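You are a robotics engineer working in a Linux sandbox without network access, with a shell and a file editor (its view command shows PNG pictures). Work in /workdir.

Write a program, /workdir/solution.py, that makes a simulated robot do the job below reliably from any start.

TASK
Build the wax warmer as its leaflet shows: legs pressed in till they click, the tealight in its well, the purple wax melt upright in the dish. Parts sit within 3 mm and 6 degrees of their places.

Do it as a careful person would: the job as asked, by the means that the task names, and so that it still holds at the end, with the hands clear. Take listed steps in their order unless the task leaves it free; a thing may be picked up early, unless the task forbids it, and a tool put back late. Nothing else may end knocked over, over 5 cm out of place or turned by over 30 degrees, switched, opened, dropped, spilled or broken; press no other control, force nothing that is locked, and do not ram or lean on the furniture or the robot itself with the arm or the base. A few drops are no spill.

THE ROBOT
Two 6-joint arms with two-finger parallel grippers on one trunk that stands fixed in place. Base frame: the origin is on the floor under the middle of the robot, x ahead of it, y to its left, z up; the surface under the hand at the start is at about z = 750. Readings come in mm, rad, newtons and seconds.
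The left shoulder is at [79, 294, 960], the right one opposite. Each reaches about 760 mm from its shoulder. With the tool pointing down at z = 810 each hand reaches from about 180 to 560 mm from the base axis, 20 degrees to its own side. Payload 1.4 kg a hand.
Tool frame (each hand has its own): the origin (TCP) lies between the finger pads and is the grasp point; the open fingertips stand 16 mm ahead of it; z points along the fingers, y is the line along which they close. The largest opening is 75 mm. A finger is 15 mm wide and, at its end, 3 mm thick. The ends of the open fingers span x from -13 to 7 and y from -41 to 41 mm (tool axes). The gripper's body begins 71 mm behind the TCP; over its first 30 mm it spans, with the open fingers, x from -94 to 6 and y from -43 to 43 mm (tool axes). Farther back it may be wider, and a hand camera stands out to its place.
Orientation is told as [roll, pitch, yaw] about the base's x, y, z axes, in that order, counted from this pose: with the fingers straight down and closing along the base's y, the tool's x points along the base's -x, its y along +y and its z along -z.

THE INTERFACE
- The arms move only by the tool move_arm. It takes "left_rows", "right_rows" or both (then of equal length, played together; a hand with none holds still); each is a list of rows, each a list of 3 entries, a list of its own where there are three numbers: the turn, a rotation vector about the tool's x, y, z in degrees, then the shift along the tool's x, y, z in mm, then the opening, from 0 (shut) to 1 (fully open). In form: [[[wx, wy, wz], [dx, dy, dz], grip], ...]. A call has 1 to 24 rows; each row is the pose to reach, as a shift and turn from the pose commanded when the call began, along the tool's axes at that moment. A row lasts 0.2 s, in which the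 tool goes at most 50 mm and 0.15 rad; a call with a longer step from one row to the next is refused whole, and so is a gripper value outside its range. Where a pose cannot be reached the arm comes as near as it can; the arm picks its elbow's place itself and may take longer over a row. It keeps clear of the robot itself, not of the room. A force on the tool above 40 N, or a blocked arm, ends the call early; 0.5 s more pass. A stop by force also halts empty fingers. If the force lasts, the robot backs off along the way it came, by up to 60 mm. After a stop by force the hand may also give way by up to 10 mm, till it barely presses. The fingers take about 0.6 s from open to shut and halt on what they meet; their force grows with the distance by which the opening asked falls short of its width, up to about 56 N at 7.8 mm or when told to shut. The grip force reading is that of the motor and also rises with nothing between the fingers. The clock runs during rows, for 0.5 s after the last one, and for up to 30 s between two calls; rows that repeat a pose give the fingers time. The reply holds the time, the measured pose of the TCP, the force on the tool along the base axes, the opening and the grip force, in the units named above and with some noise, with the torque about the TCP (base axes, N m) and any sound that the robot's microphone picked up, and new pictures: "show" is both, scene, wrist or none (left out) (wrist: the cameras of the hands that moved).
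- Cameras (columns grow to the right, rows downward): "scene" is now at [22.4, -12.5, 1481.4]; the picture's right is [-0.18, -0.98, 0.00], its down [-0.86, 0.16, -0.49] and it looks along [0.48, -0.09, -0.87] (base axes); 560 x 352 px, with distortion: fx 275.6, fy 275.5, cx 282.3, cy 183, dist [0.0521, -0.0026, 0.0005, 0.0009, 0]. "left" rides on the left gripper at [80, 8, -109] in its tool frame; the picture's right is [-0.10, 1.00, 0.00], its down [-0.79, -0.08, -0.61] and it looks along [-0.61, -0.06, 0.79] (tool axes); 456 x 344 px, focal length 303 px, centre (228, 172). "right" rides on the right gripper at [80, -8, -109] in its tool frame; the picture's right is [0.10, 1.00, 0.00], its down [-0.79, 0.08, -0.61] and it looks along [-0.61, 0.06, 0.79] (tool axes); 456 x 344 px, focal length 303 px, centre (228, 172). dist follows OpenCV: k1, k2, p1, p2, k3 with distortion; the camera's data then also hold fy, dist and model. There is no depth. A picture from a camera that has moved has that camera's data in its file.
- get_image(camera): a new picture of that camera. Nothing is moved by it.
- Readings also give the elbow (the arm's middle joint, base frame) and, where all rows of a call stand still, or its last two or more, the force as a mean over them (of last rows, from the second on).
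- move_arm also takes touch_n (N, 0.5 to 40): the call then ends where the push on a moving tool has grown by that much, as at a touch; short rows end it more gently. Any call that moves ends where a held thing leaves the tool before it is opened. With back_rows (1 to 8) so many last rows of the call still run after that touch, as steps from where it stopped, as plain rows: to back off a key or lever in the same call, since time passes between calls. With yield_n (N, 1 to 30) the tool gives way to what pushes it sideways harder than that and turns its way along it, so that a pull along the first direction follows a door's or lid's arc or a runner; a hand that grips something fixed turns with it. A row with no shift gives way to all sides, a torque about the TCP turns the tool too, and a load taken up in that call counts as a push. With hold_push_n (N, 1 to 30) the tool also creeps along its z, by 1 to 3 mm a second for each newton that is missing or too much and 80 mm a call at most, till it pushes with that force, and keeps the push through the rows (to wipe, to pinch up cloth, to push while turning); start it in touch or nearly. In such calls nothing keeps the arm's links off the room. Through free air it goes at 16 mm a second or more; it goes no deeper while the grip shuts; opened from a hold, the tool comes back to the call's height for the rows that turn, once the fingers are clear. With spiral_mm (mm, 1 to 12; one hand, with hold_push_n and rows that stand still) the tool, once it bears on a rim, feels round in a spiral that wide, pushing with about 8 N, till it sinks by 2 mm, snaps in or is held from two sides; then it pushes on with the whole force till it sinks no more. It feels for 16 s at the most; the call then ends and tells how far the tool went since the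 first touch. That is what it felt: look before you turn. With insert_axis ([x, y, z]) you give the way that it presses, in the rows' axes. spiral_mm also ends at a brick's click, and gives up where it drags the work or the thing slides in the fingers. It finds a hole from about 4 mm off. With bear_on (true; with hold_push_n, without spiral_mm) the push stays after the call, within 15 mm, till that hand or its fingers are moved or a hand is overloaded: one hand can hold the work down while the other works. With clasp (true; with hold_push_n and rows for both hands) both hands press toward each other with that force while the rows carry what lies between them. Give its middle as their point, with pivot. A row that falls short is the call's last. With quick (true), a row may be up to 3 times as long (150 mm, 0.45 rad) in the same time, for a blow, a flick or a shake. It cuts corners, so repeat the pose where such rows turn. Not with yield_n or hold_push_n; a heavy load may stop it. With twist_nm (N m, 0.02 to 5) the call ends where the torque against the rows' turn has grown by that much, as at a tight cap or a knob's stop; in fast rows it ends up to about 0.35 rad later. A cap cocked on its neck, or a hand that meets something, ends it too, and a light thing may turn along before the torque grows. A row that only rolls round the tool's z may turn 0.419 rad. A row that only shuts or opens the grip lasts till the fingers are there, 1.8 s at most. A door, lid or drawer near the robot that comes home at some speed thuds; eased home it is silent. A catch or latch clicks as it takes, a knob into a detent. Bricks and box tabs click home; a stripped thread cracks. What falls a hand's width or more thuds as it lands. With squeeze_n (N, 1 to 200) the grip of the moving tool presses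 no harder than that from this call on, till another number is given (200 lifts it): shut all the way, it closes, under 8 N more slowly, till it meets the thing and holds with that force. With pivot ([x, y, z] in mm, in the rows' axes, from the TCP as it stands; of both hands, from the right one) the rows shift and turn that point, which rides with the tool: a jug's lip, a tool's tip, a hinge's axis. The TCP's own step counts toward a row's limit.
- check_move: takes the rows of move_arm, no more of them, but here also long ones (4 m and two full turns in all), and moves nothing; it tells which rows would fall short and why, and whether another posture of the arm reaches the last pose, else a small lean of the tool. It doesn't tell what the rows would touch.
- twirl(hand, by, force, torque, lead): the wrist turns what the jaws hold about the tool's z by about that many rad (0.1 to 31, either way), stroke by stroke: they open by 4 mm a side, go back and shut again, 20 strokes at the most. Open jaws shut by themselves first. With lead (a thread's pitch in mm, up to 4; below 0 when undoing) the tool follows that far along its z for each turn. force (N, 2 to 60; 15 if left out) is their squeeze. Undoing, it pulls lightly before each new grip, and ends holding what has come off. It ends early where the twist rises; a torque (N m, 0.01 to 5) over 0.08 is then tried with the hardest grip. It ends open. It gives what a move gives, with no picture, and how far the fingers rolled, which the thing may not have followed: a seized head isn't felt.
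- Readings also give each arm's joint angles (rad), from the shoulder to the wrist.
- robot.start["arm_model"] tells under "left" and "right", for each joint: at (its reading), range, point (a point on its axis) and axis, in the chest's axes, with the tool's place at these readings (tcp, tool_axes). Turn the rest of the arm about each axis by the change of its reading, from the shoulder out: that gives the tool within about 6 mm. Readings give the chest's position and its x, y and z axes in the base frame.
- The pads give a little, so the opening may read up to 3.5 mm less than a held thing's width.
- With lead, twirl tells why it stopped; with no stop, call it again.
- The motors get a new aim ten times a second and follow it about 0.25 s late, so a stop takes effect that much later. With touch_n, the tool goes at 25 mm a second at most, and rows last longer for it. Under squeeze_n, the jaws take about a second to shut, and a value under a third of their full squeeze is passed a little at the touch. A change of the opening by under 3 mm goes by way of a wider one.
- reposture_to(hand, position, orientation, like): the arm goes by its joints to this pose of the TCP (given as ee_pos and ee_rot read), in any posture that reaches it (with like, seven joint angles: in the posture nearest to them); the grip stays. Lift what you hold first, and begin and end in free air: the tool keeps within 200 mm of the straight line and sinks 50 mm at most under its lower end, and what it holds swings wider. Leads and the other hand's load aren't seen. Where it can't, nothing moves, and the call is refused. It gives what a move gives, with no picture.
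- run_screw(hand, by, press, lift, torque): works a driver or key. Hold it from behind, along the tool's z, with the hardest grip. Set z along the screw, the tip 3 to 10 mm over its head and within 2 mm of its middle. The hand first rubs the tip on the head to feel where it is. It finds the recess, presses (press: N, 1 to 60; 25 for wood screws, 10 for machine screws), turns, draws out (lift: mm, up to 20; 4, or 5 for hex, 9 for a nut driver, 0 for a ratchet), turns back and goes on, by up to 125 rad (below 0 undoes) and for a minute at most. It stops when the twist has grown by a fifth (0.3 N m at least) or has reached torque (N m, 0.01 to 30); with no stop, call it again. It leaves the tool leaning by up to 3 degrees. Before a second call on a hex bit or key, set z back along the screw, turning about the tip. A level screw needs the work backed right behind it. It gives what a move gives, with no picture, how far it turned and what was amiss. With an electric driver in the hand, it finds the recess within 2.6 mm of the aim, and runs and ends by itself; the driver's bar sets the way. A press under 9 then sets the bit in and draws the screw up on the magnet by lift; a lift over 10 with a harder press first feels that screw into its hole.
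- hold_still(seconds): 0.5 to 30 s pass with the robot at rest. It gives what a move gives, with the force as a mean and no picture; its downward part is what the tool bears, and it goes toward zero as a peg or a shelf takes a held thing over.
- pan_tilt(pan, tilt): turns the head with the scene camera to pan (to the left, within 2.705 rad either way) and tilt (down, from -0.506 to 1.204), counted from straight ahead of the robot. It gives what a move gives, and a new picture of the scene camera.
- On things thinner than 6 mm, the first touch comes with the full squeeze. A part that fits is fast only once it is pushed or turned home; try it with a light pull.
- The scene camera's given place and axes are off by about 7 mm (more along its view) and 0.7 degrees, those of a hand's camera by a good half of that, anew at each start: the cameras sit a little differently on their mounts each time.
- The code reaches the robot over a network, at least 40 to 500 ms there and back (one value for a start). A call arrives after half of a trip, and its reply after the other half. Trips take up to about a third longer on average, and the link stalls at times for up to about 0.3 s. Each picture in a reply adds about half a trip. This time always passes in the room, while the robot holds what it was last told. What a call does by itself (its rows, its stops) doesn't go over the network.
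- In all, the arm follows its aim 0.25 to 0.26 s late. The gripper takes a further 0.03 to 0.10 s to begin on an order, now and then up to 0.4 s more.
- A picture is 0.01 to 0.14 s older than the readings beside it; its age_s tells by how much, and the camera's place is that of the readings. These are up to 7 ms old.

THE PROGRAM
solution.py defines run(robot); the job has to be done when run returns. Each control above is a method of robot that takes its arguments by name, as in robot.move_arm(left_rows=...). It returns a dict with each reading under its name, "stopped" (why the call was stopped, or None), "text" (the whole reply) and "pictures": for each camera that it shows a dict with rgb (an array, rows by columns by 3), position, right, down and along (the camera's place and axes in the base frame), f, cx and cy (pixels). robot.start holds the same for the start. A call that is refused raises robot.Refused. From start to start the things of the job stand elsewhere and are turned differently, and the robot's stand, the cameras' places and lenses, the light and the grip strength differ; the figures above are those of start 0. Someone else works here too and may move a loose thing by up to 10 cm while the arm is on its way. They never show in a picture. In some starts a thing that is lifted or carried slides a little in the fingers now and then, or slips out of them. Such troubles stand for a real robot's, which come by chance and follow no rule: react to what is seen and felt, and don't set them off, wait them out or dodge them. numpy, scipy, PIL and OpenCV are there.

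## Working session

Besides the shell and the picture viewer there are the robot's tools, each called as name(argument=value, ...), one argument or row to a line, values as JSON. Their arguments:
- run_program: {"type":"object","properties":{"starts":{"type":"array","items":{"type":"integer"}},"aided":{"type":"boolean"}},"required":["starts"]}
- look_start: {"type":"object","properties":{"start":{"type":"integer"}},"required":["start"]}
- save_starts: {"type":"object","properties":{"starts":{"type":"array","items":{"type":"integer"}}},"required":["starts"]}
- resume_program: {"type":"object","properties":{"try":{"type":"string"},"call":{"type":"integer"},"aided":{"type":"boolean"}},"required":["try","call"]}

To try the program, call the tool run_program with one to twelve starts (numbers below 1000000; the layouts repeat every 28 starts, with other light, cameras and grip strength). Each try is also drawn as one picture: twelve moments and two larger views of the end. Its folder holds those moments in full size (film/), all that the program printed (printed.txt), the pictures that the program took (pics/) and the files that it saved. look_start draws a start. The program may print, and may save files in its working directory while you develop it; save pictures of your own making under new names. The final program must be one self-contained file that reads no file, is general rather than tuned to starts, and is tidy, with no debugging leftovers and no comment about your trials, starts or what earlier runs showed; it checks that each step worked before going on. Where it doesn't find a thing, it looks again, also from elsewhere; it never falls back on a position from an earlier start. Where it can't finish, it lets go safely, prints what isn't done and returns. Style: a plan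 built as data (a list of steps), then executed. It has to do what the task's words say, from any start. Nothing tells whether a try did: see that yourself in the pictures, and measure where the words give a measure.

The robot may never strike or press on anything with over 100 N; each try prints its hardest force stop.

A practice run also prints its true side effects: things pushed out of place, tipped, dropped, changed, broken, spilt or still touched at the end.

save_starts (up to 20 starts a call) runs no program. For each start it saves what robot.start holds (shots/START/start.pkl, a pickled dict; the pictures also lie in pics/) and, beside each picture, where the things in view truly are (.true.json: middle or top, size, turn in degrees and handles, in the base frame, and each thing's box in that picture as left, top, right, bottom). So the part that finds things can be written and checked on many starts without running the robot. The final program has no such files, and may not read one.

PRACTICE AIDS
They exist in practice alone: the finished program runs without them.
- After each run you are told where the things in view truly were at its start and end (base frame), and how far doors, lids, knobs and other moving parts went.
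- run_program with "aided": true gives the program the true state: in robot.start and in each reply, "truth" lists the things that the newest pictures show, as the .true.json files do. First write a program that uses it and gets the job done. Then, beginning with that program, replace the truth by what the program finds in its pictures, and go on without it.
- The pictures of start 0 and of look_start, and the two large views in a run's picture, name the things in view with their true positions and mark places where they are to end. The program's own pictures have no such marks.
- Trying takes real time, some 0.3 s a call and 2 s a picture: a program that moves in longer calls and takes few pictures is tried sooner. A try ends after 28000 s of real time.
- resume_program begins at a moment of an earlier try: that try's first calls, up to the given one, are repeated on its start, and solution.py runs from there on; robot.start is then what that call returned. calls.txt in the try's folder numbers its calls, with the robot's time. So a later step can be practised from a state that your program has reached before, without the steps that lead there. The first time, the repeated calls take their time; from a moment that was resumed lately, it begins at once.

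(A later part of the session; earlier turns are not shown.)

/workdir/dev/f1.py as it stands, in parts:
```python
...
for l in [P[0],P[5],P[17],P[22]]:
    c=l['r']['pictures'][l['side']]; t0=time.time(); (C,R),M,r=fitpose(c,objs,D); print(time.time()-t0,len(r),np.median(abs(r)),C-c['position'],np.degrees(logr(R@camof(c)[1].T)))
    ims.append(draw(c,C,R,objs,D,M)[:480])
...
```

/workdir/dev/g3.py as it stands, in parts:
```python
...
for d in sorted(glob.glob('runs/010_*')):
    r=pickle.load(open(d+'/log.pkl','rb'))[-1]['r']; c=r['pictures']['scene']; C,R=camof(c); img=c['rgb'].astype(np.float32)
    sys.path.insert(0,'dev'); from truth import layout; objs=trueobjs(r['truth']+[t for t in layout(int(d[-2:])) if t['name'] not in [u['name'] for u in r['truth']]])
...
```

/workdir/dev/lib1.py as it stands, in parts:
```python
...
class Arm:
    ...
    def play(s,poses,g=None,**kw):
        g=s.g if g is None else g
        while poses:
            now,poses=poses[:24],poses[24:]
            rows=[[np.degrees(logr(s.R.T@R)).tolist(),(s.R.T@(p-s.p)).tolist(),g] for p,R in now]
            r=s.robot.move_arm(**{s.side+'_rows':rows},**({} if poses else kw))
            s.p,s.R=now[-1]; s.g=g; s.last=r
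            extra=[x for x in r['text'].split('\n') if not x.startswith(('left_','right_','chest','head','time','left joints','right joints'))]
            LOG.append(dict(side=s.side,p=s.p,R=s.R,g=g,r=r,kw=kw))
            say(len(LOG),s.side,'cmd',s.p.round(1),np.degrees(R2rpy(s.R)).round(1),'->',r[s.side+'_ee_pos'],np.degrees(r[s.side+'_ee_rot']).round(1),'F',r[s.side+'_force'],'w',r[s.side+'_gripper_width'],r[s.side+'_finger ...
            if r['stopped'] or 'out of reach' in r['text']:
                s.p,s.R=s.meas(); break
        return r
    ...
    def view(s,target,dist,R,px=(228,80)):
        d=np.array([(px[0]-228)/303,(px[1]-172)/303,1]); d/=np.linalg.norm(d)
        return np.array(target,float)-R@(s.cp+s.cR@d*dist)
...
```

```bash
mkdir -p /workdir/src; cd /workdir; cat > src/a_geometry.py <<'E'
"""Build the wax warmer: tealight, three legs, ring, dish and melt on the base.

The arms are soft and their readings are some degrees off, so one Kalman filter holds the errors of
the arms and cameras together with the poses of all things, and every picture corrects it through
the outlines of the known shapes. One hand carries a part while the other watches from the side.
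Lengths are in mm, angles in rad.
"""
from collections import namedtuple
from dataclasses import dataclass
from itertools import product

import cv2
import numpy as np

TABLE = 750.0
UP = np.array([0.0, 0.0, 1.0])
DEG = np.pi / 180


class Mishap(Exception):
    """A step did not go as it should."""


# ---------------------------------------------------------------- geometry

def unit(v):
    return v / np.maximum(np.linalg.norm(v, axis=-1, keepdims=True), 1e-9)


def wrap(angle, period=2 * np.pi):
    return (angle + period / 2) % period - period / 2


def rotation(vector):
    return cv2.Rodrigues(np.array(vector, float))[0]


def rotation_vector(R):
    axis = np.array([R[2, 1] - R[1, 2], R[0, 2] - R[2, 0], R[1, 0] - R[0, 1]])
    return unit(axis) * np.arctan2(np.linalg.norm(axis), np.trace(R) - 1)


def rx(angle):
    return rotation([angle, 0, 0])


def ry(angle):
    return rotation([0, angle, 0])


def rz(angle):
    return rotation([0, 0, angle])


def frame(R=np.eye(3), position=(0, 0, 0)):
    T = np.eye(4)
    T[:3, :3], T[:3, 3] = R, position
    return T


def invert(T):
    return frame(T[:3, :3].T, -T[:3, :3].T @ T[:3, 3])


def apply(T, points):
    return np.asarray(points, float) @ T[:3, :3].T + T[:3, 3]


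def raised(T, height):
    return frame(T[:3, :3], T[:3, 3] + height * UP)


def yaw_of(T):
    return np.arctan2(T[1, 0], T[0, 0])


def tilt_of(T):
    return np.arccos(np.clip(T[2, 2], -1, 1))


def adjoint(T):
    """Takes a small turn and shift in the axes of T to a twist about the origin."""
    R, p = T[:3, :3], T[:3, 3]
    return np.block([[R, np.zeros((3, 3))], [np.cross(p, R.T).T, R]])


E
cat > src/b_shapes.py <<'E'
# ---------------------------------------------------------------- shapes

# How the colour changes on crossing an edge inwards; ANY takes every change.
GREEN, PURPLE, WAX = (-1.5, 1.5, 0), (0.5, -1, 0.5), (0.5, 0.5, -1)
BRASS, WOOD, ANY = (0.35, 0, -1.05), (1.5, -0.9, -0.6), (0, 0, 0)
DARK, LIGHT = (-0.4, -0.5, -0.1), (0.4, 0.5, 0.1)

# Limits of log(R/G), log(B/G) and log(G), each counted from the colour of the table.
COLOURS = {
    'table': ((-0.09, 0.08), (-0.14, 0.07), (-0.7, 0.35)),
    'green': ((-0.8, -0.22), (-0.2, 0.2), (-0.9, 0.6)),
    'black': ((-0.2, 0.1), (0.0, 0.4), (-2.6, -0.6)),
    'white': ((-0.13, 0.04), (0.08, 0.3), (-0.35, 0.9)),
    'purple': ((0.15, 1.2), (0.35, 1.8), (-1.6, 0.4)),
    'wax': ((-0.08, 0.3), (-1.4, -0.17), (0.05, 0.9)),
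    'wood': ((0.1, 0.7), (-2.0, -0.16), (-1.0, 0.3)),
}

# trace(eye, pixels per mm) gives the points, tangents and inward directions of an edge.
Edge = namedtuple('Edge', 'trace tint keyed', defaults=[False])


def corner(eye, points, wall, face, whole):
    """The part of a sharp edge that stands out as an outline, or the whole border of its face."""
    sight = unit(eye - points)
    on_wall, on_face = (wall * sight).sum(1), sight @ face
    keep = on_face > 0.1 if whole else (on_wall * on_face < 0) & (abs(on_wall) > 0.08)
    inward = -wall if whole else -wall - face
    return points[keep], np.cross(wall, face)[keep], inward[keep]


def rim(radius, z, tint, up=1, out=1, whole=False, centre=(0, 0)):
    def trace(eye, scale):
        turn = np.linspace(0, 2 * np.pi, int(np.clip(1.8 * radius * scale, 12, 80)), endpoint=False)
        radial = np.stack([np.cos(turn), np.sin(turn), 0 * turn], 1)
        return corner(eye, radius * radial + [*centre, z], out * radial, up * UP, whole)
    return Edge(trace, tint, any(centre))


def flank(r0, z0, r1, z1, tint):
    def trace(eye, scale):
        slope, away = (r1 - r0) / (z1 - z0), np.hypot(eye[0], eye[1])
        cosine = (r0 + slope * (eye[2] - z0)) / max(away, 1e-6)
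        share = np.tile(np.linspace(0.12, 0.88, int((z1 - z0) * scale / 5) + 1), 2 * (abs(cosine) < 0.9))
        sides = np.repeat([1, -1], len(share) // 2)
        turn = np.arctan2(eye[1], eye[0]) + sides * np.arccos(np.clip(cosine, -1, 1))
        radial = np.stack([np.cos(turn), np.sin(turn), 0 * turn], 1)
        along = slope * radial + UP
        return r0 * radial + z0 * UP + (z1 - z0) * share[:, None] * along, along, -radial
    return Edge(trace, tint)


def line(a, b, inward, tint, ledge=False):
    a, b = np.array(a, float), np.array(b, float)

    def trace(eye, scale):
        count = int(np.clip(np.linalg.norm(b - a) * scale / 7, 3, 25))
        points = a + np.linspace(0.12, 0.88, count)[:, None] * (b - a)
        inwards = np.tile(np.array(inward, float), (count, 1))
        if ledge:
            return corner(eye, points, -inwards, UP, False)
        return points, np.tile(b - a, (count, 1)), inwards
    return Edge(trace, tint)


def tubes(*parts):
    """Distance from a stack of tubes, each given as (inner radius, outer radius, bottom, top)."""
    def distance(p):
        r, z = np.hypot(p[..., 0], p[..., 1]), p[..., 2]
        gaps = [(np.maximum(r - outer, (inner or -99) - r), np.maximum(low - z, z - high))
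                for inner, outer, low, high in parts]
        return np.min([np.where((a > 0) & (b > 0), np.hypot(a, b), np.maximum(a, b)) for a, b in gaps], 0)
    return distance


def box(half_x, half_y, height):
    return lambda p: np.max(abs(p - [0, 0, height / 2]) - [half_x, half_y, height / 2], -1)


def easel(p):
    return np.max([abs(p[..., 1]) - 210, (abs(p[..., 0]) - 100 + p[..., 2] * 0.36) * 0.94, p[..., 2] - 267], 0)


def disc(outer, inner=0):
    return lambda x, y: (np.hypot(x, y) < outer) & (np.hypot(x, y) >= inner)


def strip(x0, x1, half_y):
    return lambda x, y: (x > x0) & (x < x1) & (abs(y) < half_y)


# A thing seen from above: its colour, the patch that has it, the patch's height, headings to try.
Mark = namedtuple('Mark', 'colour patch height headings', defaults=[(0,)])
# Width between the fingers, opening on the way, height of the fingertips, distance from the axis, force.
Grip = namedtuple('Grip', 'width opening tips offset squeeze')


@dataclass
class Shape:
    name: str
    radius: float
    height: float
    distance: object
    edges: list
    mark: Mark = None
    grip: Grip = None


HOLES = [(41 * np.cos(a * DEG), 41 * np.sin(a * DEG)) for a in (90, 210, 330)]

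BASE = Shape('base', 55, 22, tubes((0, 55, 0, 17.5), (21, 55, 0, 21.5)),
             [rim(55, 22, GREEN, whole=True), flank(55, 2, 55, 20, GREEN), rim(19.1, 18.35, LIGHT)]
             + [rim(3.95, 21.7, DARK, whole=True, centre=hole) for hole in HOLES],
             Mark('green', disc(54), 13))
TEALIGHT = Shape('tealight', 19, 16, tubes((0, 19, 0, 15.8)),
                 [rim(17.4, 16.3, WAX, whole=True)],
                 Mark('wax', disc(16), 16), Grip(38, 66, 6.5, 0, 14))
LEG = Shape('leg', 6, 98, tubes((0, 5.6, 11, 86), (0, 3.8, 0, 11), (0, 2, 86, 97)),
            [flank(5.6, 12, 5.6, 85, BRASS), rim(5.6, 11, BRASS, up=-1), rim(5.6, 85.9, BRASS),
             flank(2.3, 89, 2.3, 94, BRASS), flank(3.8, 1, 3.8, 8, BRASS), rim(3.5, 0, BRASS, up=-1)],
            None, Grip(12, 40, 44, 0, 200))
RING = Shape('ring', 51, 8, tubes((24.5, 50.6, 0, 7.7)),
             [rim(50.55, 8, DARK), rim(50.55, 0, DARK, up=-1), rim(24.55, 8, DARK, out=-1),
              rim(24.55, 0, DARK, up=-1, out=-1)]
             + [rim(3.4, 7.8, ANY, whole=True, centre=hole) for hole in HOLES],
             Mark('black', disc(50, 26), 18), Grip(27, 48, 1.0, 37.2, 40))
DISH = Shape('dish', 29, 26, tubes((26.2, 28.8, 14, 25.8), (22.5, 25, 8, 14), (0, 19, 0, 3)),
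             [rim(29, 26, ANY, whole=True), rim(26, 26, LIGHT, out=-1), rim(29, 14, ANY, up=-1),
              rim(17.8, 3.4, ANY)],
             Mark('white', disc(27), 18), Grip(58, 75, 13, 0, 18))
MELT = Shape('melt', 15, 24, tubes((0, 11, 0, 12), (0, 12.6, 12, 23.8)),
             [rim(14.5, 24, PURPLE, whole=True), rim(11, 0, PURPLE, up=-1), flank(11, 0, 14.5, 24, PURPLE)],
             Mark('purple', disc(14), 15), Grip(29.5, 56, 14, 0, 12))
BLOCK = Shape('leg block', 80, 22, box(28, 75, 22),
              [line((28 * s, -75, 22), (28 * s, 75, 22), (-s, 0, 0), WOOD, True) for s in (1, -1)]
              + [line((-28, 75 * s, 22), (28, 75 * s, 22), (0, -s, 0), WOOD, True) for s in (1, -1)],
              Mark('wood', strip(-32, 32, 75), 12, np.arange(-90, 90, 6) * DEG))
REST = Shape('ring rest', 59, 14, tubes((0, 56, 0, 13.5)), [])
LEAFLET = Shape('leaflet', 232, 265, easel,
                [line((-97, -210, 4), (-97, 210, 4), (0.36, 0, 1), (-0.3, 0, 1))]
                + [line((-96, 210 * s, 4), (-30, 210 * s, 187), (0, -s, 0), (-0.3, 0, 1)) for s in (1, -1)],
                Mark('white', strip(-97, -60, 210), 0, np.arange(-24, 25, 3) * DEG))


def finger_edges(width):
    """The outline of both fingers as the hand's own camera sees it, in tool axes."""
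    edges = []
    for s in (1, -1):
        y = s * width / 2
        edges += [line((-8.3, y, 16), (-35.7, y, -24), (1, 0, 0), DARK),
                  line((6.25, y, 16), (-8.3, y, 16), (0, 0, -1), DARK),
                  line((6.25, y + s * 1.6, 16), (6.25, y + s * 6.25, -10), (0, -s, 0), DARK),
                  line((6.25, y + s * 8.2, -16), (6.25, y + s * 14.95, -32), (0, -s, 0), DARK)]
    return edges


def finger_thickness(z):
    return np.interp(z, (-62, -32, -16, -10, 16), (30, 15, 8.3, 6.3, 2.5))


def gripper_distance(p, width):
    """Distance of points in tool axes from the fingers and the gripper's body."""
    x, y, z = p[..., 0], abs(p[..., 1]) - width / 2, p[..., 2]
    finger = np.max([x - 6.3, 0.8 * (0.75 * (z - 16) - 8.3 - x), -y, y - finger_thickness(z), z - 16, -62 - z], 0)
    return np.minimum(finger, box(50, 45, 140)(p - [-44, 0, -202]))


def gripper_spheres(width):
    """Centres (tool axes) and radii of spheres that fill the gripper, and which are fingertips."""
    spheres = []
    for z, s in product((13.5, 5, -5, -17, -31, -47), (1, -1)):
        half, back = finger_thickness(z) / 2, -8.3 - 0.85 * (16 - z)
        for x in np.linspace(back + half, 6.3 - half, 3 if z > 0 else 5):
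            spheres.append((x, s * (width / 2 + half), z, half + 1))
    spheres += [(x, y, z, 20) for x, y, z in product((-75, -44, -13), (-27, 0, 27), (-80, -110))]
    spheres += [(-44, 0, -138, 38), (25, 0, -112, 14), (45, 0, -112, 14), (65, 0, -112, 16), (88, 0, -116, 28)]
    spheres = np.array(spheres, float)
    return spheres[:, :3], spheres[:, 3], spheres[:, 2] > -20


E
cat > src/c_belief.py <<'E'
# ---------------------------------------------------------------- what is believed about arms and things

class Belief:
    """Mean and covariance of all errors."""
    SIZE = 144

    def __init__(self):
        self.mean, self.cov, self.used = np.zeros(self.SIZE), np.zeros((self.SIZE, self.SIZE)), 0

    def add(self, sigma, mean=0.0):
        at = slice(self.used, self.used + len(sigma))
        self.used = at.stop
        self.reset(at, sigma, mean)
        return at

    def reset(self, at, sigma, mean=0.0):
        self.fade(at, 0.0, sigma)
        self.mean[at] = mean

    def fade(self, at, keep, sigma):
        """Keep only a share of what is known about some errors."""
        self.mean[at] *= keep
        self.cov[at] *= keep
        self.cov[:, at] *= keep
        self.cov[at, at] += (1 - keep ** 2) * np.diag(np.square(sigma))


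class Body:
    """A frame that rides on another one, or stands in the room, with six errors: turn, then shift."""

    def __init__(self, belief, shape=None, parent=None, local=None, sigma=np.zeros(6)):
        self.belief, self.shape, self.parent, self.local = belief, shape, parent, local
        self.at = belief.add(sigma)

    @property
    def known(self):
        return self.local is not None and (self.parent is None or self.parent.known)

    def put(self, parent, local, sigma):
        self.parent, self.local = parent, local
        self.belief.reset(self.at, sigma)

    def relative(self):
        error = self.belief.mean[self.at]
        return self.local @ frame(rotation(error[:3]), error[3:])

    def pose(self):
        return self.relative() if self.parent is None else self.parent.pose() @ self.relative()

    def jacobian(self):
        J = np.zeros((6, Belief.SIZE)) if self.parent is None else self.parent.jacobian()
        J[:, self.at] += adjoint(self.pose())
        return J

    def attach(self, parent):
        """From now on ride on another frame, from the same pose."""
        T, J, belief = self.pose(), self.jacobian(), self.belief
        change = np.eye(Belief.SIZE)
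        change[self.at] = adjoint(invert(T)) @ (J if parent is None else J - parent.jacobian())
        belief.cov = change @ belief.cov @ change.T
        belief.mean[self.at] = 0
        self.parent, self.local = parent, T if parent is None else invert(parent.pose()) @ T

    def loosen(self, sigma, axes=None):
        """Allow for an unknown turn and shift in the given axes, else in the body's own."""
        A = np.eye(6) if axes is None else adjoint(invert(self.pose()) @ axes)
        self.belief.cov[self.at, self.at] += A @ np.diag(np.square(sigma)) @ A.T

    def spin_known(self):
        return self.belief.cov[self.at, self.at][2, 2] < (8 * DEG) ** 2

    def edges(self):
        return [edge for edge in self.shape.edges if self.spin_known() or not edge.keyed]

    def distance(self, points):
        return self.shape.distance(apply(invert(self.pose()), points))


E
cat > src/d_arm.py <<'E'
# ---------------------------------------------------------------- the arms

TOOL_DOWN = np.diag([-1.0, 1.0, -1.0])
WRIST_TO_TCP = np.array([44, 0, 166.3])
LOWEST = np.array([-2.58, -0.45, 0.24, -1.535, 0.035, -2.059])
HIGHEST = np.array([2.58, 2.059, 3.054, 1.535, 3.106, 2.059])
STIFFNESS = np.array([80, 80, 80, 10, 10, 10.0])                   # N m per rad
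FRICTION = np.array([2.5, 5, 6, 4, 3, 3]) / 1000                   # lag behind the command
DRIFT = np.array([2.5, 2.5, 2.5, 3.5, 3.5, 3.5]) / 1000            # error that changes with the posture
FULL_OPENING = 75.0


class Arm:
    """Kinematics, errors and motion of one arm. As a frame it is the tool."""
    known = True

    def __init__(self, link, side, belief):
        self.link, self.side, self.belief = link, side, belief
        self.sign = 1 if side == 'left' else -1
        self.shoulder = np.array([60, 300 * self.sign, 960.0])
        self.park = np.array([-1.05, -0.1, 1.6, 1.35, np.pi / 2, 0])
        self.offset = belief.add(np.array([18, 18, 18, 30, 30, 35]) / 1000)
        self.sag = belief.add(np.array([0, 0.7, 0.7, 4, 5, 0]) / 1000, np.array([0, 1, 0.5, 7, 10, 0]) / 1000)
        self.slack = belief.add(np.full(6, 0.001), np.array([-0.002, 0, 0, 0, 0, 0]))
        self.drift = belief.add(DRIFT)
        self.reading = self.command = self.read()
        self.way, self.push, self.grip, self.held = np.zeros(6), np.zeros(6), 1.0, None
        self.take_reading()
        self.camera = Body(belief, None, self, invert(self.forward(self.reading)) @ camera_pose(
            link.robot.start['pictures'][side]), [0.006, 0.006, 0.006, 3, 3.5, 5])

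    # kinematics

    def chain(self, q):
        """A point on each joint's axis, the axes, and the pose of the tool."""
        s = self.sign
        swing = rz(-s * q[0])
        upper = swing @ ry(q[1])
        fore = upper @ ry(q[2] - np.pi / 2)
        wrist = fore @ ry(q[3] - np.pi / 2)
        palm = wrist @ rx(s * (q[4] - np.pi / 2))
        R = palm @ rz(s * q[5]) @ TOOL_DOWN
        points = np.cumsum([self.shoulder, swing @ [20, 0, 0], upper @ [0, 0, 264], fore @ [245, 0, 60],
                            wrist @ [0, 0, -74], np.zeros(3)], 0)
        axes = np.array([-s * UP, swing[:, 1], swing[:, 1], swing[:, 1], s * wrist[:, 0], s * palm[:, 2]])
        return points, axes, frame(R, points[-1] + R @ WRIST_TO_TCP)

    def forward(self, q):
        return self.chain(q)[2]

    def inverse(self, T, margin=0.0):
        """Joint angles for a pose of the tool, or None where it is out of reach."""
        w = apply(T, -WRIST_TO_TCP) - self.shoulder
        swing = np.arctan2(w[1], w[0])
        M = rz(-swing) @ T[:3, :3] @ TOOL_DOWN
        pitch = np.arctan2(M[0, 2], M[2, 2])
        out, up = np.hypot(w[0], w[1]) - 20 + 74 * np.sin(pitch), w[2] + 74 * np.cos(pitch)
        upper, fore = 264, np.hypot(245, 60)
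        cosine = (out ** 2 + up ** 2 - upper ** 2 - fore ** 2) / (2 * upper * fore)
        if abs(cosine) > 1:
            return None
        bend = np.arccos(cosine)
        lift = np.arctan2(out, up) - np.arctan2(fore * np.sin(bend), upper + fore * cosine)
        elbow = bend + np.arctan2(60, 245)
        q = np.array([-self.sign * swing, lift, elbow, pitch - lift - elbow + np.pi,
                      np.pi / 2 - self.sign * np.arcsin(np.clip(M[1, 2], -1, 1)),
                      self.sign * np.arctan2(M[1, 0], M[1, 1])])
        return q if (q > LOWEST + margin).all() and (q < HIGHEST - margin).all() else None

    def reach(self, T):
        q = self.inverse(T)
        if q is None:
            raise Mishap(f'the {self.side} hand cannot reach that far')
        return q

    def heading_to(self, point):
        return np.arctan2(*(point - self.shoulder)[1::-1])

    def weight_torque(self, q):
        points, axes, T = self.chain(q)
        centres = np.array([*(points[1:4] + points[2:5]) / 2, points[4], points[4] + T[:3, :3] @ [5, 0, 70]])
        weights = np.outer([1.47, 0.98, 0.47, 0.4, 0.75], -9.81 * UP)
        return np.array([axes[j] @ np.cross(centres - points[j], weights)[max(j - 1, 0):].sum(0) / 1000
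                         for j in range(6)])

    # where the hand truly is

    def read(self):
        return np.delete(np.array(self.link.reply[f'{self.side}_joint angles'], float), 2)

    def take_reading(self):
        before, self.reading = self.reading, self.read()
        self.width = self.link.reply[f'{self.side}_gripper_width']
        self.torque = self.weight_torque(self.reading)
        self.belief.fade(self.drift, np.exp(-np.linalg.norm(self.reading - before) / 0.8), DRIFT)

    def error(self, torque, way):
        mean = self.belief.mean
        return mean[self.offset] + mean[self.sag] * torque + mean[self.slack] * way + mean[self.drift]

    def joints(self):
        return self.reading + self.error(self.torque, self.way)

    def pose(self):
        return self.forward(self.joints())

    def jacobian(self):
        points, axes, _ = self.chain(self.joints())
        twists, J = np.vstack([axes.T, np.cross(points, axes).T]), np.zeros((6, Belief.SIZE))
        for at, factor in ((self.offset, 1), (self.sag, self.torque), (self.slack, self.way), (self.drift, 1)):
            J[:, at] = twists * factor
        return J

    def edges(self):
        return finger_edges(self.width)

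    def distance(self, points):
        return gripper_distance(apply(invert(self.pose()), points), self.width)

    def spheres(self, q, width):
        """Centres and radii of spheres that fill the arm, and which are fingertips."""
        points, _, T = self.chain(q)
        centres, radii, tips = gripper_spheres(width)
        links = np.vstack([np.linspace(points[i], points[i + 1], n) for i, n in ((1, 4), (2, 7), (3, 3))])
        return (np.vstack([apply(T, centres), links]), np.r_[radii, np.full(len(links), 38)],
                np.r_[tips, np.zeros(len(links), bool)])

    # motion

    def send(self, commands, **options):
        """Play joint commands as rows of move_arm."""
        for first in range(0, len(commands), 24):
            batch, origin = commands[first:first + 24], invert(self.forward(self.command))
            steps = [origin @ self.forward(q) for q in batch]
            rows = [[(rotation_vector(T[:3, :3]) / DEG).tolist(), T[:3, 3].tolist(), self.grip] for T in steps]
            reply = self.link.call('move_arm', **{f'{self.side}_rows': rows}, **options)
            self.command = batch[-1]
            if reply['stopped'] or 'out of reach' in reply['text']:
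                self.command = self.reading + self.push
                raise Mishap(f'the {self.side} arm was stopped: {reply["stopped"] or "out of reach"}')
        return reply

    def paced(self, commands, step, ease=True):
        """Rows through joint commands, none of them longer than `step`."""
        corners = np.array([self.command, *commands])
        fine = np.vstack([np.linspace(a, b, 8, endpoint=False) for a, b in zip(corners, corners[1:])] + [corners[-1]])
        poses = [self.forward(q) for q in fine]
        moves = [invert(a) @ b for a, b in zip(poses, poses[1:])]
        length = np.cumsum([0] + [max(np.linalg.norm(T[:3, 3]), 330 * np.linalg.norm(rotation_vector(T[:3, :3])), 1e-6)
                                  for T in moves])
        share = np.linspace(0, 1, int(length[-1] / step * (1.35 if ease else 1)) + 2)[1:]
        if ease:
            share = share - 0.35 * np.sin(2 * np.pi * share) / (2 * np.pi)
        return list(np.array([np.interp(share * length[-1], length, joint) for joint in fine.T]).T)

    def follow(self, path, step=38.0, free=True):
        """Move through true joint angles, making up for friction and for the errors of the readings."""
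        commands, way, before = [], self.way, self.joints()
        for q in path:
            way = np.where(abs(q - before) > 0.0008, np.sign(q - before), way)
            push = self.push + FRICTION * (way - self.way)
            commands.append(np.clip(q - self.error(self.weight_torque(q), way) + push, LOWEST, HIGHEST))
            before = q
        rows = self.paced(commands, step)
        self.way, self.push = way, push
        reply = self.send(rows)
        if free:
            self.push = self.command - self.reading
        return reply

    def glide(self, T, step=12.0, free=True):
        """Move the tool in a straight line."""
        start = self.pose()
        turn, shift = rotation_vector(start[:3, :3].T @ T[:3, :3]), T[:3, 3] - start[:3, 3]
        shares = np.linspace(0, 1, int(np.linalg.norm(shift) / 8) + 2)[1:]
        path = [self.reach(frame(start[:3, :3] @ rotation(turn * s), start[:3, 3] + shift * s)) for s in shares]
        return self.follow(path, step, free)

    def settle(self, T, point=np.zeros(3), within=0.5):
        """Bring a point of the tool exactly to where it lies with the tool at T."""
        for _ in range(5):
            miss = apply(self.pose(), point) - apply(T, point)
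            if np.linalg.norm(miss * [1, 1, 0.5]) < within and tilt_of(invert(T) @ self.pose()) < 0.6 * DEG:
                return
            self.glide(T)

    def press(self, T, point, force):
        """Hold the tool at T and push a point of it straight down, by setting each joint off as its spring needs."""
        q = self.reach(T)
        points, axes, _ = self.chain(q)
        torque = (axes * np.cross(apply(T, point) - points, -force * UP)).sum(1) / 1000
        command = np.clip(q - self.error(self.torque, self.way) + self.push + torque / STIFFNESS, LOWEST, HIGHEST)
        return self.send(self.paced([command], 12.0, ease=False))

    def set_opening(self, width, **options):
        self.grip = min(width / FULL_OPENING, 1.0)
        return self.send([self.command] * 2, **options)


class Link:
    """The robot, with the arms kept up to date on every reply."""

    def __init__(self, robot, belief):
        self.robot, self.reply = robot, robot.start
        self.arms = [Arm(self, side, belief) for side in ('left', 'right')]

    def call(self, control, **arguments):
        try:
            self.reply = getattr(self.robot, control)(**arguments)
        except self.robot.Refused as refusal:
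            raise Mishap(f'{control} was refused: {refusal}') from refusal
        for arm in self.arms:
            arm.take_reading()
        return self.reply


E
cat > src/e_vision.py <<'E'
# ---------------------------------------------------------------- seeing

Outline = namedtuple('Outline', 'pixels normals tints curves motion')
RAY_STEPS = np.r_[np.arange(2.5, 30, 2.5), np.arange(30, 330, 4.0)]


def camera_pose(data):
    U, _, V = np.linalg.svd(np.array([data['right'], data['down'], data['along']], float).T)
    return frame(U @ V, data['position'])


def sample(image, pixels):
    flat = (pixels.reshape(len(pixels), -1, 2) - 0.5).astype(np.float32)
    values = cv2.remap(image, flat, None, cv2.INTER_CUBIC, borderMode=cv2.BORDER_REPLICATE)
    return values.reshape(pixels.shape[:-1] + image.shape[2:])


def response(change, tints):
    """How well colour changes across edges agree with the expected ones."""
    signed = (change * tints[:, None]).sum(-1)
    return np.where(tints.any(1)[:, None], signed, np.linalg.norm(change, axis=-1) / 1.7)


def hidden(eye, points, solids, owner=None):
    """Which points have something between them and the eye."""
    rays = points[:, None] + RAY_STEPS[:, None] * unit(eye - points)[:, None]
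    rays = np.where(RAY_STEPS[:, None] < np.linalg.norm(eye - points, axis=1)[:, None, None] - 30, rays, 1e4)
    blocked = np.zeros(len(points), bool)
    for solid in solids:
        if isinstance(solid, Arm):
            blocked |= (solid.distance(rays) < 1.5).any(1)
        elif solid.distance(rays[::4, ::4]).min() < 40:
            blocked |= (solid.distance(rays) < (-0.3 if solid is owner else 0.3)).any(1)
    return blocked


class Picture:
    """One picture, and the fitting of shapes to it."""

    def __init__(self, data, camera, solids):
        self.camera, self.belief, self.solids = camera, camera.belief, solids
        self.focal, self.centre = data['f'], np.array([data['cx'], data['cy']], float)
        rgb = np.ascontiguousarray(data['rgb'])
        if 'dist' in data:
            K = np.array([[data['f'], 0, data['cx']], [0, data.get('fy', data['f']), data['cy']], [0, 0, 1]])
            square = np.array([[data['f'], 0, data['cx']], [0, data['f'], data['cy']], [0, 0, 1]])
            rgb = cv2.undistort(rgb, K, np.array(data['dist'], float), None, square)
        self.image = rgb.astype(np.float32)
        self.blurred = cv2.GaussianBlur(self.image, (0, 0), 1.3)
        self.size = np.array(rgb.shape[1::-1])
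        self.random = np.random.default_rng(0)
        self.table_colour = None

    def project(self, points):
        """Pixels of points in the room, and whether they lie in the picture."""
        X = apply(invert(self.camera.pose()), points)
        pixels = self.focal * X[..., :2] / np.maximum(X[..., 2:], 1) + self.centre
        return pixels, (X[..., 2] > 40) & ((pixels > 4) & (pixels < self.size - 4)).all(-1)

    # outlines

    def outline(self, body, edges=None, spin=0.0, solids=None):
        """The visible edge points of a body, and how a twist of the body would move them."""
        T, camera = body.pose() @ frame(rz(spin)), self.camera.pose()
        eye, edges = apply(invert(T), camera[:3, 3]), edges or body.edges()
        traces = [edge.trace(eye, self.focal / np.linalg.norm(eye)) for edge in edges]
        curves = np.repeat(np.arange(len(edges)), [len(trace[0]) for trace in traces])
        points, tangents, inward = (np.vstack(part) for part in zip(*traces))
        points = apply(T, points)
        pixels, keep = self.project(points)
        keep &= points[:, 2] > TABLE + 2.5
        if keep.any() and not isinstance(body, Arm):
            keep[keep] = ~hidden(camera[:3, 3], points[keep], self.solids if solids is None else solids, body)
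        points, pixels, curves = points[keep], pixels[keep], curves[keep]
        depth = (points - camera[:3, 3]) @ camera[:3, 2]
        slopes = (self.focal * camera[:3, :2].T - (pixels - self.centre)[:, :, None] * camera[:3, 2])
        slopes /= depth[:, None, None]
        along, inside = (np.einsum('nij,nj->ni', slopes, v[keep] @ T[:3, :3].T) for v in (tangents, inward))
        normals = unit(along[:, ::-1] * [1, -1])
        normals *= np.sign((normals * inside).sum(1, keepdims=True))
        motion = np.concatenate([np.cross(points[:, None], slopes), slopes], 2)
        return Outline(pixels, normals, np.array([edge.tint for edge in edges], float)[curves], curves, motion)

    def agreement(self, outline, shifts):
        """For each of some ways to shift the edge points, how much of the outline the picture shows there."""
        at, across = outline.pixels[:, None] + shifts, 2 * outline.normals[:, None]
        change = sample(self.blurred, at + across) - sample(self.blurred, at - across)
        strength = np.maximum(response(change, outline.tints), 0)
        return (strength / (strength + 14)).mean(0)

    def best_shift(self, outline, spread):
        """Search the poses that the belief allows for the one which the picture shows."""
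        values, vectors = np.linalg.eigh(spread)
        moves = outline.motion @ (vectors * np.sqrt(np.maximum(values, 0)))
        sway, best, scale = np.sqrt(np.square(moves).sum((1, 2)).mean()), np.zeros(6), 1.5
        while sway * scale > 2:
            trials = best + scale * self.random.standard_normal((int(np.clip(5 * (sway * scale) ** 2, 200, 4000)), 6))
            trials[0] = best
            score = self.agreement(outline, (moves @ trials.T).transpose(0, 2, 1)) - 0.002 * np.square(trials).sum(1)
            best, scale = trials[score.argmax()], scale / 3.5
        return moves @ best

    def find_edges(self, outline, pixels, reach):
        """Distance from each point to the edge nearest along its normal, and whether there is one."""
        steps = np.arange(-reach - 1.5, reach + 1.6, 0.5)
        normals = outline.normals[:, None]
        at = pixels[:, None] + steps[:, None] * normals
        profile = sum(sample(self.image, at + side * normals[..., ::-1] * [1, -1]) for side in (-0.8, 0, 0.8)) / 3
        slope, steps = response(profile[:, 4:] - profile[:, :-4], outline.tints), steps[3:-3]
        before, here, after = slope[:, :-2], slope[:, 1:-1], slope[:, 2:]
        peaks = np.where((here >= after) & (here > before), here * np.exp(-0.5 * (steps / reach) ** 2), 0)
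        best = np.arange(len(peaks)), peaks.argmax(1)
        bend = np.minimum(before[best] - 2 * here[best] + after[best], -1e-6)
        return steps[best[1]] + np.clip(0.25 * (before[best] - after[best]) / bend, -0.25, 0.25), peaks[best] > 6

    def fit(self, body, search=True):
        """Correct the belief by a body's outline. True if it fits, False if not, None if too little is in view."""
        belief, outline = self.belief, self.outline(body)
        if len(outline.pixels) < 10:
            return None
        prior, J = belief.mean.copy(), body.jacobian() - self.camera.jacobian()
        spread = J @ belief.cov @ J.T
        shift = self.best_shift(outline, spread) if search else 0 * outline.pixels
        for reach in (4, 2.5, 2):
            offsets, found = self.find_edges(outline, outline.pixels + shift, reach)
            H = np.einsum('ni,nij->nj', outline.normals, outline.motion)
            measured = offsets + (shift * outline.normals).sum(1) + H @ J @ (belief.mean - prior)
            same = outline.curves[:, None] == np.unique(outline.curves)
            trust = found * np.minimum(1, 16 / (same @ same.sum(0))) / 0.45 ** 2
            misses = offsets
            for scale in (reach / 2, reach / 3, reach / 4):
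                weights = trust / (1 + (misses / scale) ** 2) ** 2
                shared = weights[:, None] * same          # each curve may be off as a whole by a part of a pixel
                W = np.diag(weights) - shared / (shared.sum(0) + 1 / 0.35 ** 2) @ shared.T
                gain = np.linalg.solve(np.eye(6) + H.T @ W @ H @ spread, H.T @ W)
                pull = gain @ measured
                misses = measured - H @ spread @ pull
            belief.mean = prior + belief.cov @ J.T @ pull
            if reach > 2:
                outline = self.outline(body)
                shift = 0 * outline.pixels
                if len(outline.pixels) < 10:
                    belief.mean = prior
                    return None
        if np.mean(found & (abs(misses) < 1.1)) < 0.55 or pull @ spread @ pull > 30:
            belief.mean = prior
            return False
        cov = belief.cov - belief.cov @ J.T @ gain @ H @ J @ belief.cov
        belief.cov = (cov + cov.T) / 2
        return True

    def fit_spin(self, body):
        """Turn a thing with three holes until they lie where the picture has them."""
        holes, spins = [edge for edge in body.shape.edges if edge.keyed], np.arange(-60, 60, 2) * DEG
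        scores = np.zeros(len(spins))
        for i, spin in enumerate(spins):
            outline = self.outline(body, holes, spin, [s for s in self.solids if isinstance(s, Arm)])
            if len(outline.pixels) >= 16:
                scores[i] = self.agreement(outline, np.zeros((1, 1, 2)))[0]
        best = scores.argmax()
        rival = scores[abs(wrap(spins - spins[best], 120 * DEG)) > 14 * DEG].max()
        if scores[best] > 0.3 and scores[best] > 1.4 * rival:
            body.attach(body.parent)
            body.local = body.local @ frame(rz(spins[best]))
            turn = np.eye(Belief.SIZE)
            turn[body.at, body.at] = adjoint(frame(rz(-spins[best])))
            self.belief.cov = turn @ self.belief.cov @ turn.T
            self.belief.reset(slice(body.at.start + 2, body.at.start + 3), [3 * DEG])

    def track(self, body, search=True):
        fits = self.fit(body, search)
        if fits and not body.spin_known():
            self.fit_spin(body)
            if body.spin_known():
                self.fit(body)
        return fits

    # searching the table

    def colours(self, points):
        """log(R/G), log(B/G) and log(G) at points in the room; not a number where they are out of view."""
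        pixels, inside = self.project(points)
        r, g, b = np.moveaxis(np.log(np.maximum(sample(self.image, pixels), 0) + 6), -1, 0)
        return np.where(inside[..., None], np.stack([r - g, b - g, g], -1), np.nan)

    def search(self, mark, leaflet=None):
        """Where on the table a coloured patch fits best, and how well, from 0 to 1."""
        cell = 2.5
        x, y = np.meshgrid(np.arange(100, 850, cell), np.arange(-800, 650, cell), indexing='ij')
        points = np.stack([x, y, np.full(x.shape, TABLE + mark.height)], -1)
        colours = self.colours(points)
        if self.table_colour is None:
            middle = colours[(abs(x - 450) < 190) & (abs(y + 30) < 300) & (colours[..., 2] > 4.4)]
            self.table_colour = np.median(middle, 0) if len(middle) > 500 else np.array([0.06, -0.2, 5.1])
        colours = np.nan_to_num(colours - self.table_colour, nan=9.0)

        def share(name):
            low, high = np.array(COLOURS[name]).T
            inside = np.minimum(colours - low, high - colours) / [0.04, 0.05, 0.2]
            return np.clip(inside.min(-1) + 0.5, 0, 1).astype(np.float32)

        own, table = share(mark.colour), share('table')
        if leaflet is not None:
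            T = leaflet.pose()
            face = self.project(apply(T, [(-99, 213, 0), (-99, -213, 0), (0, -213, 270), (0, 213, 270)]))[0]
            cover = cv2.fillConvexPoly(np.zeros(self.image.shape[:2], np.float32), face.astype(np.int32), 1.0)
            covered = sample(cover, self.project(points)[0]) > 0.5
            own[covered | (x > T[0, 3] + 130)] = 0
            table[covered] = 0.5
        u, v = np.meshgrid(*[np.arange(-100, 101) * cell] * 2, indexing='ij')
        best = (0.0, None)
        for heading in mark.headings:
            patch = mark.patch(u * np.cos(heading) + v * np.sin(heading), v * np.cos(heading) - u * np.sin(heading))
            gap = cv2.distanceTransform(np.uint8(~patch), cv2.DIST_L2, 5) * cell
            reach = int(np.hypot(u, v)[gap < 22].max() / cell)
            around, window = (gap > 8) & (gap < 22), (slice(max(100 - reach, 0), 101 + reach),) * 2

            def mean(values, kernel):
                return cv2.filter2D(values, -1, np.float32(kernel[window] / kernel.sum()))

            score = mean(own, patch) * (1 - mean(own, around)) * np.minimum(mean(table, around) / 0.35, 1)
            at = np.unravel_index(score.argmax(), score.shape)
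            if score[at] > best[0]:
                best = (score[at], frame(rz(heading), (x[at], y[at], TABLE)))
        return best


E
```

```text
(no output)
```

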